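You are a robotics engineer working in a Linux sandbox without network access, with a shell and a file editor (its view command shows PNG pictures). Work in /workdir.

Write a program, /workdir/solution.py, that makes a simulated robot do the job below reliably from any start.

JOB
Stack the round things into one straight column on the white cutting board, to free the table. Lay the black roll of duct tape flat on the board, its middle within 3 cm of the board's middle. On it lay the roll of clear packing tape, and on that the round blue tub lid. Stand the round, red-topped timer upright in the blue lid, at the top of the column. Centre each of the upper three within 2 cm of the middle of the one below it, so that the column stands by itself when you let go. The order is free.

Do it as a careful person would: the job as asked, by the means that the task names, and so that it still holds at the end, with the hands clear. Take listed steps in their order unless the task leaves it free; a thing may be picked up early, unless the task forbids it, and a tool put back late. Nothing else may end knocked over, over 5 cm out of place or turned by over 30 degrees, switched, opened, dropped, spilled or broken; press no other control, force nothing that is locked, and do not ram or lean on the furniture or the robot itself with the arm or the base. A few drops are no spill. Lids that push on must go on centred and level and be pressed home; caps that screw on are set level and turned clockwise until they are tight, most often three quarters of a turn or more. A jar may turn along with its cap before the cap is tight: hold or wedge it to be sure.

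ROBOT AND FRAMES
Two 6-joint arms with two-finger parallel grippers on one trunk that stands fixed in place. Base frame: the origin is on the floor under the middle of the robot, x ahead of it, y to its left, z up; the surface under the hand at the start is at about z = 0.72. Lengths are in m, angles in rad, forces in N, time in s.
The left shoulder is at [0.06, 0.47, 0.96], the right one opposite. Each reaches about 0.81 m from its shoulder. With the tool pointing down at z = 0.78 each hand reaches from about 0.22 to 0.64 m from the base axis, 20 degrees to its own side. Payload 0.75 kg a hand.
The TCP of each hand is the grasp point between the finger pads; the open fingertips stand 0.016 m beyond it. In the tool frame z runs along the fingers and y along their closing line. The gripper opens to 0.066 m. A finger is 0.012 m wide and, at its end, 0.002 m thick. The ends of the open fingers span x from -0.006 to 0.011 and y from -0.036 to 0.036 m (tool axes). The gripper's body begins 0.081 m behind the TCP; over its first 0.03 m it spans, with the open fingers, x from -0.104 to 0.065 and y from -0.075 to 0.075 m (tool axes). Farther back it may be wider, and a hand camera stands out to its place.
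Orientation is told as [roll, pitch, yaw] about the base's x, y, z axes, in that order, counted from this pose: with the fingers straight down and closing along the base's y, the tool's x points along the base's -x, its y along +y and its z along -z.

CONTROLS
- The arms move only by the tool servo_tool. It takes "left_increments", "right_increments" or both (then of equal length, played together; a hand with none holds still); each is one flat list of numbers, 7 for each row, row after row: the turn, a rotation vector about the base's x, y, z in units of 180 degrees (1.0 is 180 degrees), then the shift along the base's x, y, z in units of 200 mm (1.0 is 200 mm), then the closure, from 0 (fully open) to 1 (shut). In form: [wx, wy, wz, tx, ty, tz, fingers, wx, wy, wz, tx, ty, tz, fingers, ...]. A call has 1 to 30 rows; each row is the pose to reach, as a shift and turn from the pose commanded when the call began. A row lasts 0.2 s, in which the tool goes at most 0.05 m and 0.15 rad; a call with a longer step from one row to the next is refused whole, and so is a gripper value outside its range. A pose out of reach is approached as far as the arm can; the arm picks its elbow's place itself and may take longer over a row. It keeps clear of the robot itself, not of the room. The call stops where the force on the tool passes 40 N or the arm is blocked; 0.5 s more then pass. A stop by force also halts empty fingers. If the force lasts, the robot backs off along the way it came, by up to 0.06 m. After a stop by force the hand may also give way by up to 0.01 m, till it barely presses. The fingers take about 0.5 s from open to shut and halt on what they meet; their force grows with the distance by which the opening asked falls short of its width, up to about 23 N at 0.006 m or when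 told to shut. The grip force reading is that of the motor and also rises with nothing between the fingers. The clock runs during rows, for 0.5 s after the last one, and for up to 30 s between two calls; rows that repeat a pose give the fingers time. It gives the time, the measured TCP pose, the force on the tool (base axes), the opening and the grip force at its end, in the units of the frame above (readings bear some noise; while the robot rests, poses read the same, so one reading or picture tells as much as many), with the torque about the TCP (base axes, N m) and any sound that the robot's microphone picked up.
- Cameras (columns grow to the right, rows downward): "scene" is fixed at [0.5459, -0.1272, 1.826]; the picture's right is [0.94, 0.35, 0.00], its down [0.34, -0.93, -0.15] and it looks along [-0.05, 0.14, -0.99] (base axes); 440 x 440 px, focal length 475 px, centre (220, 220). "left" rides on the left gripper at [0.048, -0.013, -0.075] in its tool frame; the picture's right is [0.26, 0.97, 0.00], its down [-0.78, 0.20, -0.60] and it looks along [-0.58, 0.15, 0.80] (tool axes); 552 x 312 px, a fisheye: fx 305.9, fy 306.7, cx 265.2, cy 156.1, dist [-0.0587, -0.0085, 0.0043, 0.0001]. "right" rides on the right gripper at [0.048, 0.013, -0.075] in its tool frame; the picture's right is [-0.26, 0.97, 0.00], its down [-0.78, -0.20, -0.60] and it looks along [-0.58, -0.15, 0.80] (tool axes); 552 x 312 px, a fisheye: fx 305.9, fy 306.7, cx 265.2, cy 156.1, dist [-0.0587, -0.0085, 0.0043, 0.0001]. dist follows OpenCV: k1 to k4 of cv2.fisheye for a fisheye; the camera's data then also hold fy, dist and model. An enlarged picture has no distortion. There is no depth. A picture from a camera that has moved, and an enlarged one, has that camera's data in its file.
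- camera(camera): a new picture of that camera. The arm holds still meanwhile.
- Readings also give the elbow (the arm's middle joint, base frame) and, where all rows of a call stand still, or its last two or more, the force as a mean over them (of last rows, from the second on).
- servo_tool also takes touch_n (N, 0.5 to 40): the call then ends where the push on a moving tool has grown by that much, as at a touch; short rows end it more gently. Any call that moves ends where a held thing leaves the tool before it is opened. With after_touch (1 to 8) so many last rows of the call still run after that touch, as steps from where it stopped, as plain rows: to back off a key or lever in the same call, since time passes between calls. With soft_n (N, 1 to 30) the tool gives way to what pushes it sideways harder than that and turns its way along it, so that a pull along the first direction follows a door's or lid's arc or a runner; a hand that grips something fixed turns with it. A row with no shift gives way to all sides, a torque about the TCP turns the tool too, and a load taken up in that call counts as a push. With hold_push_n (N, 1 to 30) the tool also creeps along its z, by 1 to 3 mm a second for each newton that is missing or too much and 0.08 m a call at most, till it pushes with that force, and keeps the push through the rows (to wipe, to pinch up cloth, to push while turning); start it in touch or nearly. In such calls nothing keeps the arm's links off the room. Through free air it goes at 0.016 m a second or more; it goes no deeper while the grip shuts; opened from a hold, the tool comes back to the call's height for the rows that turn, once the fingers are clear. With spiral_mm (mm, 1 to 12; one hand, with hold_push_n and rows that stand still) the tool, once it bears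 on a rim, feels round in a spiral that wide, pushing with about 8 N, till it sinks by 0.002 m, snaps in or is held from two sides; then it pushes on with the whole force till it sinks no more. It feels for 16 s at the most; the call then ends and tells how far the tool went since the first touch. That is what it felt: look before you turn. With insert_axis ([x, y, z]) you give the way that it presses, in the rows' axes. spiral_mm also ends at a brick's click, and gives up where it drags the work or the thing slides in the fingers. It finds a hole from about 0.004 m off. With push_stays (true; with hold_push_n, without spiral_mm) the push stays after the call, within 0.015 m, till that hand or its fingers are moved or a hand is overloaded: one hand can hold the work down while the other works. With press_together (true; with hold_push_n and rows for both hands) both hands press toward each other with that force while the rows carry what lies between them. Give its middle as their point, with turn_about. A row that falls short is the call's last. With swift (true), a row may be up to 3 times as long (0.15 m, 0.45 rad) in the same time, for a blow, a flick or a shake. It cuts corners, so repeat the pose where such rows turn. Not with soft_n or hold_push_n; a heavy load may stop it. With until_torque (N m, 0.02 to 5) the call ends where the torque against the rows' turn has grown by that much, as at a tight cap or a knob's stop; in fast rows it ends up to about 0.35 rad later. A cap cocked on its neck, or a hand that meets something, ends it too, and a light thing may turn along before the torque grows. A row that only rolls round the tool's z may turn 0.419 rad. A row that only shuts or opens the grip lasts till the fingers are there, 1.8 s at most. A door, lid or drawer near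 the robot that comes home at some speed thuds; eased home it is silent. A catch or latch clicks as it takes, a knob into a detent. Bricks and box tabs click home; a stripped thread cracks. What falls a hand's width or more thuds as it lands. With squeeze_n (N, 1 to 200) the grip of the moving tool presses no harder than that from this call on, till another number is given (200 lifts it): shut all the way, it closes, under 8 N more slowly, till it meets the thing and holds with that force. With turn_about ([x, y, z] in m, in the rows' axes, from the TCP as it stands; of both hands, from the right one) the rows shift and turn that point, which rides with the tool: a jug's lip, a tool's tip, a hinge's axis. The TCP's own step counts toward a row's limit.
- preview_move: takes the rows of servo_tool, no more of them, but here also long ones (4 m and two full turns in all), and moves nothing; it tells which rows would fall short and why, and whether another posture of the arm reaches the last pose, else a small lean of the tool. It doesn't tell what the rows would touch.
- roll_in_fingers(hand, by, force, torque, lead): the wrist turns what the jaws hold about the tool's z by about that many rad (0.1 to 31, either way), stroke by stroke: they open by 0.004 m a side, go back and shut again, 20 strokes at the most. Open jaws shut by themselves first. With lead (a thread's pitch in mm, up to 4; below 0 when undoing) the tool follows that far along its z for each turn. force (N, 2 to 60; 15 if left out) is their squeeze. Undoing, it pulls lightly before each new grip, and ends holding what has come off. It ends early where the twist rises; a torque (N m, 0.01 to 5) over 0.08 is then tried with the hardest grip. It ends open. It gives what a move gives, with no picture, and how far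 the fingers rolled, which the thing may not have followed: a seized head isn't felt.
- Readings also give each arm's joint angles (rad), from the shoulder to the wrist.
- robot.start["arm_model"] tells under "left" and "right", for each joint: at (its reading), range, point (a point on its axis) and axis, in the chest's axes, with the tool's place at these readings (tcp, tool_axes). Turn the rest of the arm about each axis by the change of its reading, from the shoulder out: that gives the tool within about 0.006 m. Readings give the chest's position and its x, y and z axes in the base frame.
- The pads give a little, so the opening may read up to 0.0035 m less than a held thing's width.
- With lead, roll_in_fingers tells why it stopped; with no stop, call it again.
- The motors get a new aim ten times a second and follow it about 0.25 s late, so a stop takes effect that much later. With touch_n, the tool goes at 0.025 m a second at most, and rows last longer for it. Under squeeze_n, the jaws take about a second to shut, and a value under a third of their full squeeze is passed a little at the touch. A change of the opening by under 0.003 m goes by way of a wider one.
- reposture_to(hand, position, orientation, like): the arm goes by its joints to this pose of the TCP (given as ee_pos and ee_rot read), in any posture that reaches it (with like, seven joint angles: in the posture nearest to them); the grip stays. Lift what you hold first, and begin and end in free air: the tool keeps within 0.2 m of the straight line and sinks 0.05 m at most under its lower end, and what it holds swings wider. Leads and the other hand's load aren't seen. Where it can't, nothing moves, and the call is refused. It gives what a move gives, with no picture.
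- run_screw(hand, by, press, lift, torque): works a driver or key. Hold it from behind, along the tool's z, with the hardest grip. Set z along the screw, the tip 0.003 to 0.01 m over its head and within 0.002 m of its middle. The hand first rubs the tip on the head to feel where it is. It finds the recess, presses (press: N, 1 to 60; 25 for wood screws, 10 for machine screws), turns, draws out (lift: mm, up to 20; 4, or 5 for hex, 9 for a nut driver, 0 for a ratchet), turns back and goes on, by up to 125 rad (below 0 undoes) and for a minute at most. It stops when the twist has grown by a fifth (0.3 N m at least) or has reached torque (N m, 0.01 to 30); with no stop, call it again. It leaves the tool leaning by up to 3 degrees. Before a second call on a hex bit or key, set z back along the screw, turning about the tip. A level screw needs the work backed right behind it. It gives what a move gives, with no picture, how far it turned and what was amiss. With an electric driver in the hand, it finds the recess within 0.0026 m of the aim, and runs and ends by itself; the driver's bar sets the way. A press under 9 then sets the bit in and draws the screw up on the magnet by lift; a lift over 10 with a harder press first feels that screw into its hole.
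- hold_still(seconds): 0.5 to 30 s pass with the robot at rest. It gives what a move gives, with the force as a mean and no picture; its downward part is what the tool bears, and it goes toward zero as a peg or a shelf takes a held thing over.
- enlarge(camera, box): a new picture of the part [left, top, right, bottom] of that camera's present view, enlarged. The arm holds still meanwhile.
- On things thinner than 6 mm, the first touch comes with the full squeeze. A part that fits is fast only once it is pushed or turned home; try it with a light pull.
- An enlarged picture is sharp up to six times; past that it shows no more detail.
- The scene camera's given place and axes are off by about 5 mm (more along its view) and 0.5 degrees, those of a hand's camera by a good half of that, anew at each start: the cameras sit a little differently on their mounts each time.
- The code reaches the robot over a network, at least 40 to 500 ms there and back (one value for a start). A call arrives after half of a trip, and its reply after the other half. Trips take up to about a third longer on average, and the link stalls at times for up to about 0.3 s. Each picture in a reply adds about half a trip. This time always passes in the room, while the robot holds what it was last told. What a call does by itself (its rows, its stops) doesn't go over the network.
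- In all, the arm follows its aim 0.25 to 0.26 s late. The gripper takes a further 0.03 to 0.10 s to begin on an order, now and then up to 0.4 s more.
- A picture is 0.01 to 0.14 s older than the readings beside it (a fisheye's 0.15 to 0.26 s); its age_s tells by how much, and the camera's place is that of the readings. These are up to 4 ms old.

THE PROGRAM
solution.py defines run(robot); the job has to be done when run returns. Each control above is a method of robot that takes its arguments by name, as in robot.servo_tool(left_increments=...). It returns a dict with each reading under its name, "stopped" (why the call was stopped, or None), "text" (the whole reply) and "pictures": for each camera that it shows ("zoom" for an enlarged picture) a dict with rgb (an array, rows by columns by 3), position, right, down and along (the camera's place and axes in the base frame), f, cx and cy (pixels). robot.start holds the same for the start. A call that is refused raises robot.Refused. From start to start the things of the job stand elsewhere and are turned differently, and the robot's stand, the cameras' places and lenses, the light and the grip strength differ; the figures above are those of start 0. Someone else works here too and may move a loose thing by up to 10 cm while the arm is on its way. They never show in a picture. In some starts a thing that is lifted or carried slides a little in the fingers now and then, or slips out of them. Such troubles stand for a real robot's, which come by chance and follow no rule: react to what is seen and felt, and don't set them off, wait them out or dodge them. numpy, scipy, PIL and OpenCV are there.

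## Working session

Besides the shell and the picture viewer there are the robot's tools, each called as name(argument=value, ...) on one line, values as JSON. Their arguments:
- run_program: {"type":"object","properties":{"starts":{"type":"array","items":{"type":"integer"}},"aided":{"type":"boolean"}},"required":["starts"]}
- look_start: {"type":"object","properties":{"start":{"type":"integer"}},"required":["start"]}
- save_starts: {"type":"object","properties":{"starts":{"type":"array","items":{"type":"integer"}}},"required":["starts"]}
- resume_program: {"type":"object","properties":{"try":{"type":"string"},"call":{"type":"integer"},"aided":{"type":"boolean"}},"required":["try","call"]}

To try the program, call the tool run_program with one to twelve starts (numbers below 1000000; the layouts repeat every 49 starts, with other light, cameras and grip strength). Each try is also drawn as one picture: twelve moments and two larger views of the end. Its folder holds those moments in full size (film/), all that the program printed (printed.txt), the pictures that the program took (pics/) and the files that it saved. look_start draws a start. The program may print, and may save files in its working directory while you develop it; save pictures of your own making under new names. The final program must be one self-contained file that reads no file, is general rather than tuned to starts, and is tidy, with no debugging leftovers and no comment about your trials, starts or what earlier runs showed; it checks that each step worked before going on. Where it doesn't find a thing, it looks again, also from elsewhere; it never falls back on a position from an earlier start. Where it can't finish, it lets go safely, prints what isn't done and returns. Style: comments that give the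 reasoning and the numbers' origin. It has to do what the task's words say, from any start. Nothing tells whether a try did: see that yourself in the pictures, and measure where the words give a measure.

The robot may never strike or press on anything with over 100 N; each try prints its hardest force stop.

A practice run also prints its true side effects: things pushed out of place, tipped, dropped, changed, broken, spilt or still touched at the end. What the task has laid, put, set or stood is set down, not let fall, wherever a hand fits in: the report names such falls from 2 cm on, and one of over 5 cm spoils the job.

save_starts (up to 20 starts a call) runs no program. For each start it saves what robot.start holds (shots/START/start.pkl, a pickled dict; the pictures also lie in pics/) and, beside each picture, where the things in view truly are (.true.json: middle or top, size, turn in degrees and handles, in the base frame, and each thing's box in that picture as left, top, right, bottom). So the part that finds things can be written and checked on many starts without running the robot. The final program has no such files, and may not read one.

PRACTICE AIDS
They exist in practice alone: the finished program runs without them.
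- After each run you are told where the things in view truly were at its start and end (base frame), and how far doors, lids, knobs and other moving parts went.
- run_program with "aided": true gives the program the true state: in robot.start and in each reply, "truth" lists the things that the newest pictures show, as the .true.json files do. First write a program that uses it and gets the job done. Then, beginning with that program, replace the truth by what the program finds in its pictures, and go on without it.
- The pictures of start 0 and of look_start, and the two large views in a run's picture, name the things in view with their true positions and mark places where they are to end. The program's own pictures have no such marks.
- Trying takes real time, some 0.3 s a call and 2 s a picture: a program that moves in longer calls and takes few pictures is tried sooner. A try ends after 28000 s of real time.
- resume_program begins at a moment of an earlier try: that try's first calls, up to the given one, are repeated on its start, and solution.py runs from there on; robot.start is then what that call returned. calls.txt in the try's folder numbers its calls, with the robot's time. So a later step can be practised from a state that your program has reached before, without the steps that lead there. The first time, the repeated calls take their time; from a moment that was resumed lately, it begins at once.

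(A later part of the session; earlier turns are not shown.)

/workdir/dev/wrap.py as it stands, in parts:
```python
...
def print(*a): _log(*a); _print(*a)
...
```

run_program(starts=[2005,3131,7777,12345,20202,31415,45678,54321,65537,77790,88888,99991], aided=false)

```text
start 2005: the program ran to its end; ended at 300 s after 199 calls; force stops 0; side effects: none; picture: runs/028_start2005/film.png
truly, at the start (base frame, m): duct tape middle [0.661, 0.245, 0.744], turned 88.0 degrees; cutting board top [0.479, -0.105, 0.731], turned -88.0 degrees; packing tape roll middle [0.354, 0.338, 0.744], turned -104.0 degrees; tub lid middle [0.65, -0.346, 0.729], turned 175.0 degrees; kitchen timer middle [0.46, -0.378, 0.737], turned -89.0 degrees; cutting board middle [0.479, -0.105, 0.726], turned -88.0 degrees; steel ruler middle [0.456, 0.101, 0.721], turned -180.0 degrees; timer dial middle [0.46, -0.378, 0.768], turned to 0.0 degrees (shut 0.0, open 355.0)
truly, at the end (base frame, m): duct tape middle [0.479, -0.118, 0.755], turned -17.0 degrees; packing tape roll middle [0.479, -0.122, 0.803], turned -160.0 degrees; tub lid middle [0.484, -0.122, 0.836], turned -147.0 degrees; kitchen timer middle [0.487, -0.118, 0.849], turned -63.0 degrees; tape machine lever middle [0.418, -0.695, 0.833], turned to -0.0 degrees (shut 0.0, open 65.0); tape machine cover middle [0.363, -0.605, 0.799], turned to -0.0 degrees (shut 0.0, open 105.0); glue gun switch middle [0.411, -0.828, 0.83], slid to 0.0 (shut 0.0, open 0.007); glue stick in the gun middle [0.383, -0.877, 0.825], slid to 0.0 (shut 0.0, open 0.055); hot glue gun middle [0.428, -0.8, 0.774], turned 60.0 degrees; tape machine middle [0.408, -0.605, 0.76], turned -90.0 degrees; glue gun trigger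 middle [0.422, -0.81, 0.763], turned to -0.0 degrees (shut 0.0, open 20.0); pencil middle [0.43, -0.465, 0.724], turned 7.0 degrees; hot glue gun plug middle [0.41, -1.078, 0.86], turned 180.0 degrees; hot glue gun cord middle [0.407, -1.0, 0.744]; five-cornered cardboard offcut middle [0.505, -0.916, 0.722], turned -78.0 degrees; cardboard patch middle [0.6, -0.762, 0.722], turned -5.0 degrees
truly, parts that move: timer dial turns from 0 (shut) to 355 (open) degrees: 0 at the start, 0 to 0 on the way, 0 at the end; loose tape end turns from -12 (shut) to 100 (open) degrees: 0 at the start, -0.2 to 0 on the way, -0.2 at the end; tape machine lever turns from 0 (shut) to 65 (open) degrees: -0 at the start, -0 to -0 on the way, -0 at the end; tape machine cover turns from 0 (shut) to 105 (open) degrees: -0 at the start, -0 to -0 on the way, -0 at the end; glue gun switch slides from 0 (shut) to 7 (open) mm: 0 at the start, 0 to 0 on the way, 0 at the end; glue stick in the gun slides from 0 (shut) to 55 (open) mm: 0 at the start, 0 to 0 on the way, 0 at the end; glue gun trigger turns from 0 (shut) to 20 (open) degrees: -0 at the start, -0 to -0 on the way, -0 at the end; end of the front tape strip turns from 0 (shut) to 150 (open) degrees: -0.1 at the start, -0.1 to -0.1 on the way, -0.1 at the end
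Looking again after this: the left hand's camera does not show the duct tape where it was.
The column stands.

start 3131: the program ran to its end; ended at 286 s after 174 calls; force stops 0; side effects: none; picture: runs/028_start3131/film.png
truly, at the start (base frame, m): duct tape middle [0.711, 0.279, 0.744], turned -169.0 degrees; cutting board top [0.5, -0.063, 0.731], turned 92.0 degrees; packing tape roll middle [0.525, 0.296, 0.744], turned -71.0 degrees; tub lid middle [0.652, -0.323, 0.729], turned 68.0 degrees; kitchen timer middle [0.484, -0.324, 0.737], turned -17.0 degrees; loose tape end middle [0.544, 0.364, 0.744], turned to 0.0 degrees (shut -12.0, open 100.0); steel ruler middle [0.456, 0.154, 0.721], turned -180.0 degrees; cutting board middle [0.5, -0.063, 0.726], turned 92.0 degrees; timer dial middle [0.484, -0.324, 0.768], turned to 0.0 degrees (shut 0.0, open 355.0); pencil middle [0.43, -0.415, 0.724], turned 7.0 degrees
truly, at the end (base frame, m): duct tape middle [0.493, -0.066, 0.755], turned 127.0 degrees; cutting board top [0.5, -0.063, 0.731], turned 92.0 degrees; packing tape roll middle [0.491, -0.06, 0.803], turned -179.0 degrees; tub lid middle [0.497, -0.056, 0.836], turned 98.0 degrees; kitchen timer middle [0.497, -0.059, 0.849], turned 9.0 degrees; tape machine lever middle [0.418, -0.645, 0.833], turned to -0.0 degrees (shut 0.0, open 65.0); glue gun switch middle [0.411, -0.778, 0.83], slid to 0.0 (shut 0.0, open 0.007); glue stick in the gun middle [0.383, -0.827, 0.825], slid to 0.0 (shut 0.0, open 0.055); tape machine cover middle [0.363, -0.555, 0.799], turned to -0.0 degrees (shut 0.0, open 105.0); hot glue gun middle [0.428, -0.75, 0.774], turned 60.0 degrees; glue gun trigger middle [0.422, -0.76,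 0.763], turned to -0.0 degrees (shut 0.0, open 20.0); tape machine middle [0.408, -0.555, 0.76], turned -90.0 degrees; hot glue gun plug middle [0.41, -1.028, 0.86], turned 180.0 degrees; hot glue gun cord middle [0.407, -0.95, 0.744]; five-cornered cardboard offcut middle [0.505, -0.866, 0.722], turned -78.0 degrees; pencil middle [0.43, -0.415, 0.724], turned 7.0 degrees
truly, parts that move: loose tape end turns from -12 (shut) to 100 (open) degrees: 0 at the start, 0 to 2.3 on the way, 2.2 at the end; timer dial turns from 0 (shut) to 355 (open) degrees: 0 at the start, 0 to 0 on the way, 0 at the end; tape machine lever turns from 0 (shut) to 65 (open) degrees: -0 at the start, -0 to -0 on the way, -0 at the end; glue gun switch slides from 0 (shut) to 7 (open) mm: 0 at the start, 0 to 0 on the way, 0 at the end; glue stick in the gun slides from 0 (shut) to 55 (open) mm: 0 at the start, 0 to 0 on the way, 0 at the end; tape machine cover turns from 0 (shut) to 105 (open) degrees: -0 at the start, -0 to -0 on the way, -0 at the end; glue gun trigger turns from 0 (shut) to 20 (open) degrees: -0 at the start, -0 to -0 on the way, -0 at the end; bend of the front tape strip turns from 0 (shut) to 100 (open) degrees: -0.2 at the start, -0.2 to -0.2 on the way, -0.2 at the end
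Looking again after this: the left hand's camera does not show the duct tape where it was.
The column stands.

start 7777: the program ran to its end; ended at 404 s after 264 calls; force stops 0; side effects: none; picture: runs/028_start7777/film.png
truly, at the start (base frame, m): duct tape middle [0.664, 0.255, 0.744], turned -165.0 degrees; cutting board top [0.543, -0.061, 0.731], turned -93.0 degrees; packing tape roll middle [0.419, 0.327, 0.744], turned -158.0 degrees; tub lid middle [0.674, -0.32, 0.729], turned -55.0 degrees; kitchen timer middle [0.49, -0.361, 0.737], turned 17.0 degrees; loose tape end middle [0.488, 0.311, 0.744], turned to 0.0 degrees (shut -12.0, open 100.0); cutting board middle [0.543, -0.061, 0.726], turned -93.0 degrees; timer dial middle [0.49, -0.361, 0.768], turned to 0.0 degrees (shut 0.0, open 355.0); steel ruler middle [0.506, 0.158, 0.721], turned -180.0 degrees; tape strip middle [0.594, 0.422, 0.72], turned -110.0 degrees; pencil middle [0.43, -0.465, 0.724], turned 7.0 degrees; end of the front tape strip middle [0.604, 0.45, 0.72], turned to -0.1 degrees (shut 0.0, open 150.0); cardboard strip middle [0.575, -0.485, 0.722], turned 3.0 degrees
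truly, at the end (base frame, m): duct tape middle [0.543, -0.067, 0.755], turned 158.0 degrees; packing tape roll middle [0.549, -0.065, 0.803], turned 168.0 degrees; tub lid middle [0.551, -0.064, 0.836], turned -31.0 degrees; kitchen timer middle [0.551, -0.063, 0.849], turned 85.0 degrees; tape machine lever middle [0.418, -0.695, 0.833], turned to -0.0 degrees (shut 0.0, open 65.0); tape machine cover middle [0.363, -0.605, 0.799], turned to -0.0 degrees (shut 0.0, open 105.0); glue gun switch middle [0.411, -0.828, 0.83], slid to 0.0 (shut 0.0, open 0.007); glue stick in the gun middle [0.383, -0.877, 0.825], slid to 0.0 (shut 0.0, open 0.055); hot glue gun middle [0.428, -0.8, 0.774], turned 60.0 degrees; tape machine middle [0.408, -0.605, 0.76], turned -90.0 degrees; glue gun trigger middle [0.422, -0.81, 0.763], turned to -0.0 degrees (shut 0.0, open 20.0); pencil middle [0.43, -0.465, 0.724], turned 7.0 degrees; hot glue gun plug middle [0.41, -1.078, 0.86], turned 180.0 degrees; hot glue gun cord middle [0.407, -1.0, 0.744]; five-cornered cardboard offcut middle [0.505, -0.916, 0.722], turned -78.0 degrees; marker pen middle [0.615, -0.681, 0.729], turned -55.0 degrees
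truly, parts that move: loose tape end turns from -12 (shut) to 100 (open) degrees: 0 at the start, -0.8 to 0 on the way, -0.7 at the end; timer dial turns from 0 (shut) to 355 (open) degrees: 0 at the start, 0 to 0 on the way, 0 at the end; end of the front tape strip turns from 0 (shut) to 150 (open) degrees: -0.1 at the start, -0.1 to -0.1 on the way, -0.1 at the end; tape machine lever turns from 0 (shut) to 65 (open) degrees: -0 at the start, -0 to -0 on the way, -0 at the end; tape machine cover turns from 0 (shut) to 105 (open) degrees: -0 at the start, -0 to -0 on the way, -0 at the end; glue gun switch slides from 0 (shut) to 7 (open) mm: 0 at the start, 0 to 0 on the way, 0 at the end; glue gun trigger turns from 0 (shut) to 20 (open) degrees: -0 at the start, -0 to -0 on the way, -0 at the end; bend of the front tape strip turns from 0 (shut) to 100 (open) degrees: -0.2 at the start, -0.2 to -0.2 on the way, -0.2 at the end
Looking again after this: stopped in row 7 (left hand): the held thing left the tool; the commanded pose is now the measured one.
Looking again after this: the left hand's camera does not show the duct tape where it was.
The column stands.

start 12345: the program ran to its end; ended at 422 s after 236 calls; force stops 0; side effects: none; picture: runs/028_start12345/film.png
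truly, at the start (base frame, m): duct tape middle [0.689, 0.225, 0.744], turned -141.0 degrees; cutting board top [0.442, -0.15, 0.731], turned 88.0 degrees; packing tape roll middle [0.478, 0.248, 0.744], turned -60.0 degrees; tub lid middle [0.611, -0.443, 0.729], turned -174.0 degrees; kitchen timer middle [0.381, -0.395, 0.737], turned -34.0 degrees; cutting board middle [0.442, -0.15, 0.726], turned 88.0 degrees; steel ruler middle [0.456, 0.056, 0.721], turned -180.0 degrees; timer dial middle [0.381, -0.395, 0.768], turned to 0.0 degrees (shut 0.0, open 355.0)
truly, at the end (base frame, m): duct tape middle [0.439, -0.157, 0.755], turned 144.0 degrees; packing tape roll middle [0.441, -0.154, 0.803], turned -152.0 degrees; tub lid middle [0.444, -0.147, 0.836], turned -153.0 degrees; kitchen timer middle [0.445, -0.143, 0.849], turned -10.0 degrees; tape machine cover middle [0.363, -0.655, 0.799], turned to -0.0 degrees (shut 0.0, open 105.0); tape machine lever middle [0.418, -0.745, 0.833], turned to -0.0 degrees (shut 0.0, open 65.0); glue gun switch middle [0.411, -0.878, 0.83], slid to 0.0 (shut 0.0, open 0.007); tape machine middle [0.408, -0.655, 0.76], turned -90.0 degrees; glue stick in the gun middle [0.383, -0.927, 0.825], slid to 0.0 (shut 0.0, open 0.055); hot glue gun middle [0.428, -0.85, 0.774], turned 60.0 degrees; glue gun trigger middle [0.422, -0.86, 0.763], turned to -0.0 degrees (shut 0.0, open 20.0); pencil middle [0.43, -0.515, 0.724], turned 7.0 degrees; marker pen middle [0.615, -0.731, 0.729], turned -55.0 degrees; cardboard strip middle [0.575, -0.535, 0.722], turned 3.0 degrees; cardboard patch middle [0.6, -0.812, 0.722], turned -5.0 degrees
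truly, parts that move: timer dial turns from 0 (shut) to 355 (open) degrees: 0 at the start, 0 to 0 on the way, 0 at the end; tape machine cover turns from 0 (shut) to 105 (open) degrees: -0 at the start, -0 to -0 on the way, -0 at the end; tape machine lever turns from 0 (shut) to 65 (open) degrees: -0 at the start, -0 to -0 on the way, -0 at the end; glue gun switch slides from 0 (shut) to 7 (open) mm: 0 at the start, 0 to 0 on the way, 0 at the end; glue stick in the gun slides from 0 (shut) to 55 (open) mm: 0 at the start, 0 to 0 on the way, 0 at the end; glue gun trigger turns from 0 (shut) to 20 (open) degrees: -0 at the start, -0 to -0 on the way, -0 at the end; loose tape end turns from -12 (shut) to 100 (open) degrees: 0 at the start, 0 to 1.3 on the way, 1.1 at the end; end of the front tape strip turns from 0 (shut) to 150 (open) degrees: -0.1 at the start, -0.1 to -0.1 on the way, -0.1 at the end
Looking again after this: the right hand's camera does not show the duct tape where it was.
The column stands.

start 20202: the program ran to its end; ended at 332 s after 210 calls; force stops 0; side effects: none; picture: runs/028_start20202/film.png
truly, at the start (base frame, m): duct tape middle [0.548, 0.193, 0.744], turned 20.0 degrees; cutting board top [0.5, -0.139, 0.731], turned 85.0 degrees; packing tape roll middle [0.427, 0.367, 0.744], turned -5.0 degrees; tub lid middle [0.6, -0.387, 0.729], turned -90.0 degrees; kitchen timer middle [0.359, -0.391, 0.737], turned 158.0 degrees; cutting board middle [0.5, -0.139, 0.726], turned 85.0 degrees; timer dial middle [0.359, -0.391, 0.768], turned to 0.0 degrees (shut 0.0, open 355.0); steel ruler middle [0.456, 0.071, 0.721], turned -180.0 degrees; loose tape end middle [0.373, 0.413, 0.744], turned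 to 0.0 degrees (shut -12.0, open 100.0); pencil middle [0.43, -0.465, 0.724], turned 7.0 degrees; cardboard strip middle [0.575, -0.485, 0.722], turned 3.0 degrees
truly, at the end (base frame, m): duct tape middle [0.498, -0.136, 0.755], turned -18.0 degrees; packing tape roll middle [0.498, -0.136, 0.803], turned -85.0 degrees; tub lid middle [0.5, -0.136, 0.836], turned -107.0 degrees; kitchen timer middle [0.502, -0.132, 0.849], turned 180.0 degrees; tape machine lever middle [0.418, -0.695, 0.833], turned to -0.0 degrees (shut 0.0, open 65.0); tape machine cover middle [0.363, -0.605, 0.799], turned to -0.0 degrees (shut 0.0, open 105.0); glue gun switch middle [0.411, -0.828, 0.83], slid to 0.0 (shut 0.0, open 0.007); glue stick in the gun middle [0.383, -0.877, 0.825], slid to 0.0 (shut 0.0, open 0.055); hot glue gun middle [0.428, -0.8, 0.774], turned 60.0 degrees; tape machine middle [0.408, -0.605, 0.76], turned -90.0 degrees; glue gun trigger middle [0.422, -0.81, 0.763], turned to -0.0 degrees (shut 0.0, open 20.0); pencil middle [0.43, -0.465, 0.724], turned 7.0 degrees; hot glue gun plug middle [0.41, -1.078, 0.86], turned 180.0 degrees; hot glue gun cord middle [0.407, -1.0, 0.744]; five-cornered cardboard offcut middle [0.505, -0.916, 0.722], turned -78.0 degrees; cardboard patch middle [0.6, -0.762, 0.722], turned -5.0 degrees
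truly, parts that move: timer dial turns from 0 (shut) to 355 (open) degrees: 0 at the start, 0 to 0 on the way, 0 at the end; loose tape end turns from -12 (shut) to 100 (open) degrees: 0 at the start, -0.9 to 0.1 on the way, -0.7 at the end; tape machine lever turns from 0 (shut) to 65 (open) degrees: -0 at the start, -0 to -0 on the way, -0 at the end; tape machine cover turns from 0 (shut) to 105 (open) degrees: -0 at the start, -0 to -0 on the way, -0 at the end; glue gun switch slides from 0 (shut) to 7 (open) mm: 0 at the start, 0 to 0 on the way, 0 at the end; glue stick in the gun slides from 0 (shut) to 55 (open) mm: 0 at the start, 0 to 0 on the way, 0 at the end; glue gun trigger turns from 0 (shut) to 20 (open) degrees: -0 at the start, -0 to -0 on the way, -0 at the end; end of the front tape strip turns from 0 (shut) to 150 (open) degrees: -0.1 at the start, -0.1 to -0.1 on the way, -0.1 at the end
Looking again after this: stopped in row 12 (left hand): the held thing left the tool; the commanded pose is now the measured one.
The column stands.

start 31415: the program ran to its end; ended at 241 s after 155 calls; force stops 0; side effects: none; picture: runs/028_start31415/film.png
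truly, at the start (base frame, m): duct tape middle [0.596, 0.325, 0.744], turned 106.0 degrees; cutting board top [0.549, -0.001, 0.731], turned -85.0 degrees; packing tape roll middle [0.428, 0.37, 0.744], turned 68.0 degrees; tub lid middle [0.678, -0.274, 0.729], turned 98.0 degrees; kitchen timer middle [0.469, -0.231, 0.737], turned 73.0 degrees; timer dial middle [0.469, -0.231, 0.768], turned to 0.0 degrees (shut 0.0, open 355.0); cutting board middle [0.549, -0.001, 0.726], turned -85.0 degrees; steel ruler middle [0.501, 0.208, 0.721], turned -180.0 degrees; loose tape end middle [0.369, 0.331, 0.744], turned to 0.0 degrees (shut -12.0, open 100.0); pencil middle [0.43, -0.415, 0.724], turned 7.0 degrees
truly, at the end (base frame, m): duct tape middle [0.555, -0.01, 0.755], turned 128.0 degrees; cutting board top [0.549, -0.001, 0.731], turned -85.0 degrees; packing tape roll middle [0.548, -0.013, 0.803], turned -38.0 degrees; tub lid middle [0.546, -0.016, 0.836], turned 107.0 degrees; kitchen timer middle [0.548, -0.014, 0.849], turned 38.0 degrees; tape machine lever middle [0.418, -0.645, 0.833], turned to -0.0 degrees (shut 0.0, open 65.0); glue gun switch middle [0.411, -0.778, 0.83], slid to 0.0 (shut 0.0, open 0.007); glue stick in the gun middle [0.383, -0.827, 0.825], slid to 0.0 (shut 0.0, open 0.055); tape machine cover middle [0.363, -0.555, 0.799], turned to -0.0 degrees (shut 0.0, open 105.0); hot glue gun middle [0.428, -0.75, 0.774], turned 60.0 degrees; glue gun trigger middle [0.422, -0.76, 0.763], turned to -0.0 degrees (shut 0.0, open 20.0); tape machine middle [0.408, -0.555, 0.76], turned -90.0 degrees; hot glue gun plug middle [0.41, -1.028, 0.86], turned 180.0 degrees; hot glue gun cord middle [0.407, -0.95, 0.744]; five-cornered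 cardboard offcut middle [0.505, -0.866, 0.722], turned -78.0 degrees; pencil middle [0.43, -0.415, 0.724], turned 7.0 degrees
truly, parts that move: timer dial turns from 0 (shut) to 355 (open) degrees: 0 at the start, 0 to 0 on the way, 0 at the end; loose tape end turns from -12 (shut) to 100 (open) degrees: 0 at the start, 0 to 2.6 on the way, 2.5 at the end; tape machine lever turns from 0 (shut) to 65 (open) degrees: -0 at the start, -0 to -0 on the way, -0 at the end; glue gun switch slides from 0 (shut) to 7 (open) mm: 0 at the start, 0 to 0 on the way, 0 at the end; glue stick in the gun slides from 0 (shut) to 55 (open) mm: 0 at the start, 0 to 0 on the way, 0 at the end; tape machine cover turns from 0 (shut) to 105 (open) degrees: -0 at the start, -0 to -0 on the way, -0 at the end; guest score wheel turns from 0 (shut) to 300 (open) degrees: 0 at the start, 0 to 0 on the way, 0 at the end; end of the front tape strip turns from 0 (shut) to 150 (open) degrees: -0.1 at the start, -0.1 to -0.1 on the way, -0.1 at the end
The column stands.

start 45678: the program ran to its end; ended at 316 s after 209 calls; force stops 0; side effects: none; picture: runs/028_start45678/film.png
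truly, at the start (base frame, m): duct tape middle [0.712, 0.342, 0.744], turned 85.0 degrees; cutting board top [0.512, -0.087, 0.731], turned 89.0 degrees; packing tape roll middle [0.355, 0.252, 0.744], turned -66.0 degrees; tub lid middle [0.554, -0.325, 0.729], turned 100.0 degrees; kitchen timer middle [0.313, -0.32, 0.737], turned -166.0 degrees; timer dial middle [0.313, -0.32, 0.768], turned to 0.0 degrees (shut 0.0, open 355.0); cutting board middle [0.512, -0.087, 0.726], turned 89.0 degrees; steel ruler middle [0.456, 0.152, 0.721], turned -179.0 degrees
truly, at the end (base frame, m): duct tape middle [0.507, -0.094, 0.755], turned 52.0 degrees; packing tape roll middle [0.508, -0.096, 0.803], turned -88.0 degrees; tub lid middle [0.511, -0.099, 0.836], turned 136.0 degrees; kitchen timer middle [0.514, -0.093, 0.849], turned 176.0 degrees; tape machine cover middle [0.363, -0.655, 0.799], turned to -0.0 degrees (shut 0.0, open 105.0); tape machine lever middle [0.418, -0.745, 0.833], turned to -0.0 degrees (shut 0.0, open 65.0); glue gun switch middle [0.412, -0.878, 0.83], slid to 0.0 (shut 0.0, open 0.007); tape machine middle [0.408, -0.655, 0.76], turned -90.0 degrees; glue stick in the gun middle [0.383, -0.927, 0.825], slid to 0.0 (shut 0.0, open 0.055); hot glue gun middle [0.428, -0.85, 0.774], turned 60.0 degrees; glue gun trigger middle [0.422, -0.86, 0.763], turned to -0.0 degrees (shut 0.0, open 20.0); pencil middle [0.43, -0.515, 0.724], turned 7.0 degrees; cardboard strip middle [0.575, -0.535, 0.722], turned 3.0 degrees; five-cornered cardboard offcut middle [0.505, -0.966, 0.722], turned -78.0 degrees
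truly, parts that move: timer dial turns from 0 (shut) to 355 (open) degrees: 0 at the start, 0 to 0 on the way, 0 at the end; tape machine cover turns from 0 (shut) to 105 (open) degrees: -0 at the start, -0 to -0 on the way, -0 at the end; tape machine lever turns from 0 (shut) to 65 (open) degrees: -0 at the start, -0 to -0 on the way, -0 at the end; glue gun switch slides from 0 (shut) to 7 (open) mm: 0 at the start, 0 to 0 on the way, 0 at the end; glue stick in the gun slides from 0 (shut) to 55 (open) mm: 0 at the start, 0 to 0 on the way, 0 at the end; glue gun trigger turns from 0 (shut) to 20 (open) degrees: -0 at the start, -0 to -0 on the way, -0 at the end; end of the front tape strip turns from 0 (shut) to 150 (open) degrees: -0.1 at the start, -0.1 to -0.1 on the way, -0.1 at the end; bend of the middle tape strip turns from 0 (shut) to 100 (open) degrees: -1.9 at the start, -1.9 to -1.9 on the way, -1.9 at the end
Looking again after this: the right hand's camera does not show the timer where it was.
The column stands.

start 54321: the program ran to its end; ended at 375 s after 226 calls; force stops 0; side effects: none; picture: runs/028_start54321/film.png
truly, at the start (base frame, m): duct tape middle [0.751, 0.335, 0.744], turned -5.0 degrees; cutting board top [0.588, 0.057, 0.731], turned 91.0 degrees; packing tape roll middle [0.368, 0.36, 0.744], turned 69.0 degrees; tub lid middle [0.677, -0.269, 0.729], turned 40.0 degrees; kitchen timer middle [0.462, -0.26, 0.737], turned -68.0 degrees; loose tape end middle [0.309, 0.32, 0.744], turned to 0.0 degrees (shut -12.0, open 100.0); steel ruler middle [0.506, 0.254, 0.721], turned -180.0 degrees; timer dial middle [0.462, -0.26, 0.768], turned to 0.0 degrees (shut 0.0, open 355.0); cutting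 board middle [0.588, 0.057, 0.726], turned 91.0 degrees
truly, at the end (base frame, m): duct tape middle [0.6, 0.056, 0.755], turned 3.0 degrees; packing tape roll middle [0.589, 0.057, 0.803], turned 140.0 degrees; tub lid middle [0.588, 0.051, 0.836], turned 40.0 degrees; kitchen timer middle [0.59, 0.053, 0.849], turned -36.0 degrees; tape machine lever middle [0.468, -0.645, 0.833], turned to -0.0 degrees (shut 0.0, open 65.0); glue gun switch middle [0.461, -0.778, 0.83], slid to 0.0 (shut 0.0, open 0.007); glue stick in the gun middle [0.433, -0.827, 0.825], slid to 0.0 (shut 0.0, open 0.055); tape machine cover middle [0.413, -0.555, 0.799], turned to -0.0 degrees (shut 0.0, open 105.0); hot glue gun middle [0.478, -0.75, 0.774], turned 60.0 degrees; glue gun trigger middle [0.472, -0.76, 0.763], turned to -0.0 degrees (shut 0.0, open 20.0); tape machine middle [0.458, -0.555, 0.76], turned -90.0 degrees; hot glue gun plug middle [0.46, -1.028, 0.86], turned 180.0 degrees; hot glue gun cord middle [0.457, -0.95, 0.744]; five-cornered cardboard offcut middle [0.555, -0.866, 0.722], turned -78.0 degrees; pencil middle [0.48, -0.415, 0.724], turned 7.0 degrees
truly, parts that move: loose tape end turns from -12 (shut) to 100 (open) degrees: 0 at the start, -0.8 to 0 on the way, -0.7 at the end; timer dial turns from 0 (shut) to 355 (open) degrees: 0 at the start, 0 to 0 on the way, 0 at the end; tape machine lever turns from 0 (shut) to 65 (open) degrees: -0 at the start, -0 to -0 on the way, -0 at the end; glue stick in the gun slides from 0 (shut) to 55 (open) mm: 0 at the start, 0 to 0 on the way, 0 at the end; tape machine cover turns from 0 (shut) to 105 (open) degrees: -0 at the start, -0 to -0 on the way, -0 at the end; end of the front tape strip turns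 from 0 (shut) to 150 (open) degrees: -0.1 at the start, -0.1 to -0.1 on the way, -0.1 at the end; end of the back tape strip turns from 0 (shut) to 150 (open) degrees: -23.9 at the start, -23.9 to -23.9 on the way, -23.9 at the end; bend of the front tape strip turns from 0 (shut) to 100 (open) degrees: -0.2 at the start, -0.2 to -0.2 on the way, -0.2 at the end
Looking again after this: the left hand's camera does not show the tub lid where it was.
The column stands.

start 65537: the program ran to its end; ended at 279 s after 180 calls; force stops 0; side effects: none; picture: runs/028_start65537/film.png
truly, at the start (base frame, m): duct tape middle [0.678, 0.237, 0.744], turned 107.0 degrees; cutting board top [0.464, -0.069, 0.731], turned -90.0 degrees; packing tape roll middle [0.397, 0.353, 0.744], turned 160.0 degrees; tub lid middle [0.666, -0.296, 0.729], turned -2.0 degrees; kitchen timer middle [0.408, -0.341, 0.737], turned 165.0 degrees; loose tape end middle [0.438, 0.295, 0.744], turned to 0.0 degrees (shut -12.0, open 100.0); cutting board middle [0.464, -0.069, 0.726], turned -90.0 degrees; steel ruler middle [0.456, 0.133, 0.721], turned -180.0 degrees; timer dial middle [0.408, -0.341, 0.768], turned to 0.0 degrees (shut 0.0, open 355.0); pencil middle [0.43, -0.415, 0.724], turned 7.0 degrees
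truly, at the end (base frame, m): duct tape middle [0.46, -0.071, 0.755], turned 121.0 degrees; packing tape roll middle [0.461, -0.074, 0.803], turned -150.0 degrees; tub lid middle [0.461, -0.068, 0.836], turned 24.0 degrees; kitchen timer middle [0.463, -0.064, 0.849], turned -177.0 degrees; tape machine lever middle [0.418, -0.645, 0.833], turned to -0.0 degrees (shut 0.0, open 65.0); glue gun switch middle [0.411, -0.778, 0.83], slid to 0.0 (shut 0.0, open 0.007); glue stick in the gun middle [0.383, -0.827, 0.825], slid to 0.0 (shut 0.0, open 0.055); tape machine cover middle [0.363, -0.555, 0.799], turned to -0.0 degrees (shut 0.0, open 105.0); hot glue gun middle [0.428, -0.75, 0.774], turned 60.0 degrees; glue gun trigger middle [0.422, -0.76, 0.763], turned to -0.0 degrees (shut 0.0, open 20.0); tape machine middle [0.408, -0.555, 0.76], turned -90.0 degrees; hot glue gun plug middle [0.41, -1.028, 0.86], turned 180.0 degrees; hot glue gun cord middle [0.407, -0.95, 0.744]; five-cornered cardboard offcut middle [0.505, -0.866, 0.722], turned -78.0 degrees; pencil middle [0.43, -0.415, 0.724], turned 7.0 degrees
truly, parts that move: loose tape end turns from -12 (shut) to 100 (open) degrees: 0 at the start, -1.5 to 0 on the way, -1.5 at the end; timer dial turns from 0 (shut) to 355 (open) degrees: 0 at the start, 0 to 0.2 on the way, 0.2 at the end; glue gun switch slides from 0 (shut) to 7 (open) mm: 0 at the start, 0 to 0 on the way, 0 at the end; tape machine lever turns from 0 (shut) to 65 (open) degrees: -0 at the start, -0 to -0 on the way, -0 at the end; glue stick in the gun slides from 0 (shut) to 55 (open) mm: 0 at the start, 0 to 0 on the way, 0 at the end; tape machine cover turns from 0 (shut) to 105 (open) degrees: -0 at the start, -0 to -0 on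 the way, -0 at the end; glue gun trigger turns from 0 (shut) to 20 (open) degrees: -0 at the start, -0 to -0 on the way, -0 at the end; end of the front tape strip turns from 0 (shut) to 150 (open) degrees: -0.1 at the start, -0.1 to -0.1 on the way, -0.1 at the end
Looking again after this: stopped in row 9 (left hand): the held thing left the tool; the commanded pose is now the measured one.
The column stands.

start 77790: the program ran to its end; ended at 318 s after 192 calls; force stops 0; side effects: none; picture: runs/028_start77790/film.png
truly, at the start (base frame, m): duct tape middle [0.714, 0.294, 0.744], turned 29.0 degrees; cutting board top [0.479, -0.107, 0.731], turned -88.0 degrees; packing tape roll middle [0.457, 0.328, 0.744], turned -56.0 degrees; tub lid middle [0.487, -0.367, 0.729], turned -160.0 degrees; kitchen timer middle [0.359, -0.364, 0.737], turned -35.0 degrees; cutting board middle [0.479, -0.107, 0.726], turned -88.0 degrees; timer dial middle [0.359, -0.364, 0.768], turned to 0.0 degrees (shut 0.0, open 355.0); steel ruler middle [0.456, 0.1, 0.721], turned -180.0 degrees; loose tape end middle [0.459, 0.399, 0.744], turned to 0.0 degrees (shut -12.0, open 100.0)
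truly, at the end (base frame, m): duct tape middle [0.471, -0.123, 0.755], turned 0.0 degrees; packing tape roll middle [0.473, -0.125, 0.803], turned -126.0 degrees; tub lid middle [0.471, -0.127, 0.836], turned -160.0 degrees; kitchen timer middle [0.476, -0.123, 0.849], turned -19.0 degrees; tape machine lever middle [0.418, -0.695, 0.833], turned to -0.0 degrees (shut 0.0, open 65.0); tape machine cover middle [0.363, -0.605, 0.799], turned to -0.0 degrees (shut 0.0, open 105.0); glue gun switch middle [0.411, -0.828, 0.83], slid to 0.0 (shut 0.0, open 0.007); glue stick in the gun middle [0.383, -0.877, 0.825], slid to 0.0 (shut 0.0, open 0.055); hot glue gun middle [0.428, -0.8, 0.774], turned 60.0 degrees; tape machine middle [0.408, -0.605, 0.76], turned -90.0 degrees; glue gun trigger middle [0.422, -0.81, 0.763], turned to -0.0 degrees (shut 0.0, open 20.0); pencil middle [0.43, -0.465, 0.724], turned 7.0 degrees; hot glue gun plug middle [0.41, -1.078, 0.86], turned 180.0 degrees; hot glue gun cord middle [0.407, -1.0, 0.744]; five-cornered cardboard offcut middle [0.505, -0.916, 0.722], turned -78.0 degrees; marker pen middle [0.615, -0.681, 0.729], turned -55.0 degrees
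truly, parts that move: timer dial turns from 0 (shut) to 355 (open) degrees: 0 at the start, 0 to 0 on the way, 0 at the end; loose tape end turns from -12 (shut) to 100 (open) degrees: 0 at the start, -0.3 to 0.1 on the way, -0.2 at the end; tape machine lever turns from 0 (shut) to 65 (open) degrees: -0 at the start, -0 to -0 on the way, -0 at the end; tape machine cover turns from 0 (shut) to 105 (open) degrees: -0 at the start, -0 to -0 on the way, -0 at the end; glue gun switch slides from 0 (shut) to 7 (open) mm: 0 at the start, 0 to 0 on the way, 0 at the end; glue stick in the gun slides from 0 (shut) to 55 (open) mm: 0 at the start, 0 to 0 on the way, 0 at the end; glue gun trigger turns from 0 (shut) to 20 (open) degrees: -0 at the start, -0 to -0 on the way, -0 at the end; bend of the front tape strip turns from 0 (shut) to 100 (open) degrees: -0.2 at the start, -0.2 to -0.2 on the way, -0.2 at the end
The column stands.

start 88888: the program ran to its end; ended at 393 s after 261 calls; force stops 0; side effects: none; picture: runs/028_start88888/film.png
truly, at the start (base frame, m): duct tape middle [0.675, 0.358, 0.744], turned 157.0 degrees; cutting board top [0.529, -0.075, 0.731], turned -88.0 degrees; packing tape roll middle [0.492, 0.235, 0.744], turned -102.0 degrees; tub lid middle [0.723, -0.336, 0.729], turned 100.0 degrees; kitchen timer middle [0.491, -0.306, 0.737], turned 41.0 degrees; cutting board middle [0.529, -0.075, 0.726], turned -88.0 degrees; timer dial middle [0.491, -0.306, 0.768], turned to 0.0 degrees (shut 0.0, open 355.0); steel ruler middle [0.506, 0.132, 0.721], turned -180.0 degrees; pencil middle [0.48, -0.415, 0.724], turned 7.0 degrees; loose tape end middle [0.545, 0.283, 0.744], turned to 0.0 degrees (shut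 -12.0, open 100.0)
truly, at the end (base frame, m): duct tape middle [0.527, -0.075, 0.755], turned 115.0 degrees; packing tape roll middle [0.527, -0.072, 0.803], turned -140.0 degrees; tub lid middle [0.532, -0.062, 0.836], turned 122.0 degrees; kitchen timer middle [0.53, -0.067, 0.849], turned 85.0 degrees; tape machine lever middle [0.468, -0.645, 0.833], turned to -0.0 degrees (shut 0.0, open 65.0); glue gun switch middle [0.461, -0.778, 0.83], slid to 0.0 (shut 0.0, open 0.007); glue stick in the gun middle [0.433, -0.827, 0.825], slid to 0.0 (shut 0.0, open 0.055); tape machine cover middle [0.413, -0.555, 0.799], turned to -0.0 degrees (shut 0.0, open 105.0); hot glue gun middle [0.478, -0.75, 0.774], turned 60.0 degrees; glue gun trigger middle [0.472, -0.76, 0.763], turned to -0.0 degrees (shut 0.0, open 20.0); tape machine middle [0.458, -0.555, 0.76], turned -90.0 degrees; hot glue gun plug middle [0.46, -1.028, 0.86], turned 180.0 degrees; hot glue gun cord middle [0.457, -0.95, 0.744]; five-cornered cardboard offcut middle [0.555, -0.866, 0.722], turned -78.0 degrees
truly, parts that move: timer dial turns from 0 (shut) to 355 (open) degrees: 0 at the start, 0 to 0 on the way, 0 at the end; loose tape end turns from -12 (shut) to 100 (open) degrees: 0 at the start, -8.2 to 2.2 on the way, -7.8 at the end; tape machine lever turns from 0 (shut) to 65 (open) degrees: -0 at the start, -0 to -0 on the way, -0 at the end; glue gun switch slides from 0 (shut) to 7 (open) mm: 0 at the start, 0 to 0 on the way, 0 at the end; glue stick in the gun slides from 0 (shut) to 55 (open) mm: 0 at the start, 0 to 0 on the way, 0 at the end; tape machine cover turns from 0 (shut) to 105 (open) degrees: -0 at the start, -0 to -0 on the way, -0 at the end; glue gun trigger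 turns from 0 (shut) to 20 (open) degrees: -0 at the start, -0 to -0 on the way, -0 at the end; end of the front tape strip turns from 0 (shut) to 150 (open) degrees: -0.1 at the start, -0.1 to -0.1 on the way, -0.1 at the end
Looking again after this: the packing tape has slipped from the fingers.
Once more after this: stopped in row 1 (right hand): the held thing left the tool; the commanded pose is now the measured one.
Looking again after this: the timer has slipped from the fingers.
Once more after this: stopped in row 1 (right hand): the held thing left the tool; the commanded pose is now the measured one.
The column stands.

start 99991: the program ran to its end; ended at 274 s after 155 calls; force stops 0; side effects: none; picture: runs/028_start99991/film.png
truly, at the start (base frame, m): duct tape middle [0.615, 0.315, 0.744], turned -176.0 degrees; cutting board top [0.479, -0.004, 0.731], turned -88.0 degrees; packing tape roll middle [0.393, 0.326, 0.744], turned -136.0 degrees; tub lid middle [0.609, -0.338, 0.729], turned 1.0 degrees; kitchen timer middle [0.404, -0.334, 0.737], turned -124.0 degrees; steel ruler middle [0.456, 0.203, 0.721], turned -180.0 degrees; loose tape end middle [0.463, 0.337, 0.744], turned to 0.0 degrees (shut -12.0, open 100.0); cutting board middle [0.479, -0.004, 0.726], turned -88.0 degrees; timer dial middle [0.404, -0.334, 0.768], turned to 0.0 degrees (shut 0.0, open 355.0)
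truly, at the end (base frame, m): duct tape middle [0.479, -0.003, 0.755], turned -179.0 degrees; packing tape roll middle [0.478, -0.006, 0.803], turned 121.0 degrees; tub lid middle [0.474, -0.005, 0.836], turned -3.0 degrees; kitchen timer middle [0.476, -0.002, 0.849], turned -148.0 degrees; tape machine lever middle [0.418, -0.695, 0.833], turned to -0.0 degrees (shut 0.0, open 65.0); tape machine cover middle [0.363, -0.605, 0.799], turned to -0.0 degrees (shut 0.0, open 105.0); glue gun switch middle [0.411, -0.828, 0.83], slid to 0.0 (shut 0.0, open 0.007); glue stick in the gun middle [0.383, -0.877, 0.825], slid to 0.0 (shut 0.0, open 0.055); hot glue gun middle [0.428, -0.8, 0.774], turned 60.0 degrees; tape machine middle [0.408, -0.605, 0.76], turned -90.0 degrees; glue gun trigger middle [0.422, -0.81, 0.763], turned to -0.0 degrees (shut 0.0, open 20.0); pencil middle [0.43, -0.465, 0.724], turned 7.0 degrees; hot glue gun plug middle [0.41, -1.078, 0.86], turned 180.0 degrees; hot glue gun cord middle [0.407, -1.0, 0.744]; five-cornered cardboard offcut middle [0.505, -0.916, 0.722], turned -78.0 degrees; marker pen middle [0.615, -0.681, 0.729], turned -55.0 degrees
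truly, parts that move: loose tape end turns from -12 (shut) to 100 (open) degrees: 0 at the start, 0 to 0.1 on the way, 0 at the end; timer dial turns from 0 (shut) to 355 (open) degrees: 0 at the start, 0 to 0 on the way, 0 at the end; tape machine lever turns from 0 (shut) to 65 (open) degrees: -0 at the start, -0 to -0 on the way, -0 at the end; tape machine cover turns from 0 (shut) to 105 (open) degrees: -0 at the start, -0 to -0 on the way, -0 at the end; glue gun switch slides from 0 (shut) to 7 (open) mm: 0 at the start, 0 to 0 on the way, 0 at the end; glue stick in the gun slides from 0 (shut) to 55 (open) mm: 0 at the start, 0 to 0 on the way, 0 at the end; glue gun trigger turns from 0 (shut) to 20 (open) degrees: -0 at the start, -0 to -0 on the way, -0 at the end; end of the front tape strip turns from 0 (shut) to 150 (open) degrees: -0.1 at the start, -0.1 to -0.1 on the way, -0.1 at the end
The column stands.
```

```bash
cd /workdir && cp solution.py dev/final_028.py && python - <<'E'
import numpy as np,cv2,glob
R={2005:[(.479,-.105),(.479,-.118),(.479,-.122),(.484,-.122),(.487,-.118)],
3131:[(.5,-.063),(.493,-.066),(.491,-.06),(.497,-.056),(.497,-.059)],
7777:[(.543,-.061),(.543,-.067),(.549,-.065),(.551,-.064),(.551,-.063)],
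12345:[(.442,-.15),(.439,-.157),(.441,-.154),(.444,-.147),(.445,-.143)],
20202:[(.5,-.139),(.498,-.136),(.498,-.136),(.5,-.136),(.502,-.132)],
31415:[(.549,-.001),(.555,-.01),(.548,-.013),(.546,-.016),(.548,-.014)],
45678:[(.512,-.087),(.507,-.094),(.508,-.096),(.511,-.099),(.514,-.093)],
54321:[(.588,.057),(.6,.056),(.589,.057),(.588,.051),(.59,.053)],
65537:[(.464,-.069),(.46,-.071),(.461,-.074),(.461,-.068),(.463,-.064)],
77790:[(.479,-.107),(.471,-.123),(.473,-.125),(.471,-.127),(.476,-.123)],
88888:[(.529,-.075),(.527,-.075),(.527,-.072),(.532,-.062),(.53,-.067)],
99991:[(.479,-.004),(.479,-.003),(.478,-.006),(.474,-.005),(.476,-.002)]}
for s,p in R.items(): print(s,np.round(1000*np.linalg.norm(np.diff(p,axis=0),axis=1)))
rows=[]
for s in (2005,3131,7777,12345,45678,54321):
    f=sorted(glob.glob(f'runs/028_start{s}/pics/*_scene.png'))[1:]
    ims=[cv2.putText(cv2.resize(cv2.imread(x),(220,220)),f'{s}:{x.split("/")[-1][:3]}',(4,16),0,.5,(0,255,255),1) for x in f][:8]
    ims+=[np.zeros((220,220,3),np.uint8)]*(8-len(ims)); rows.append(np.hstack(ims))
cv2.imwrite('dev/a.png',np.vstack(rows))
E
```

```text
2005 [13.  4.  5.  5.]
3131 [8. 6. 7. 3.]
7777 [6. 6. 2. 1.]
12345 [8. 4. 8. 4.]
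20202 [4. 0. 2. 4.]
31415 [11.  8.  4.  3.]
45678 [9. 2. 4. 7.]
54321 [12. 11.  6.  3.]
65537 [4. 3. 6. 4.]
77790 [18.  3.  3.  6.]
88888 [ 2.  3. 11.  5.]
99991 [1. 3. 4. 4.]
```

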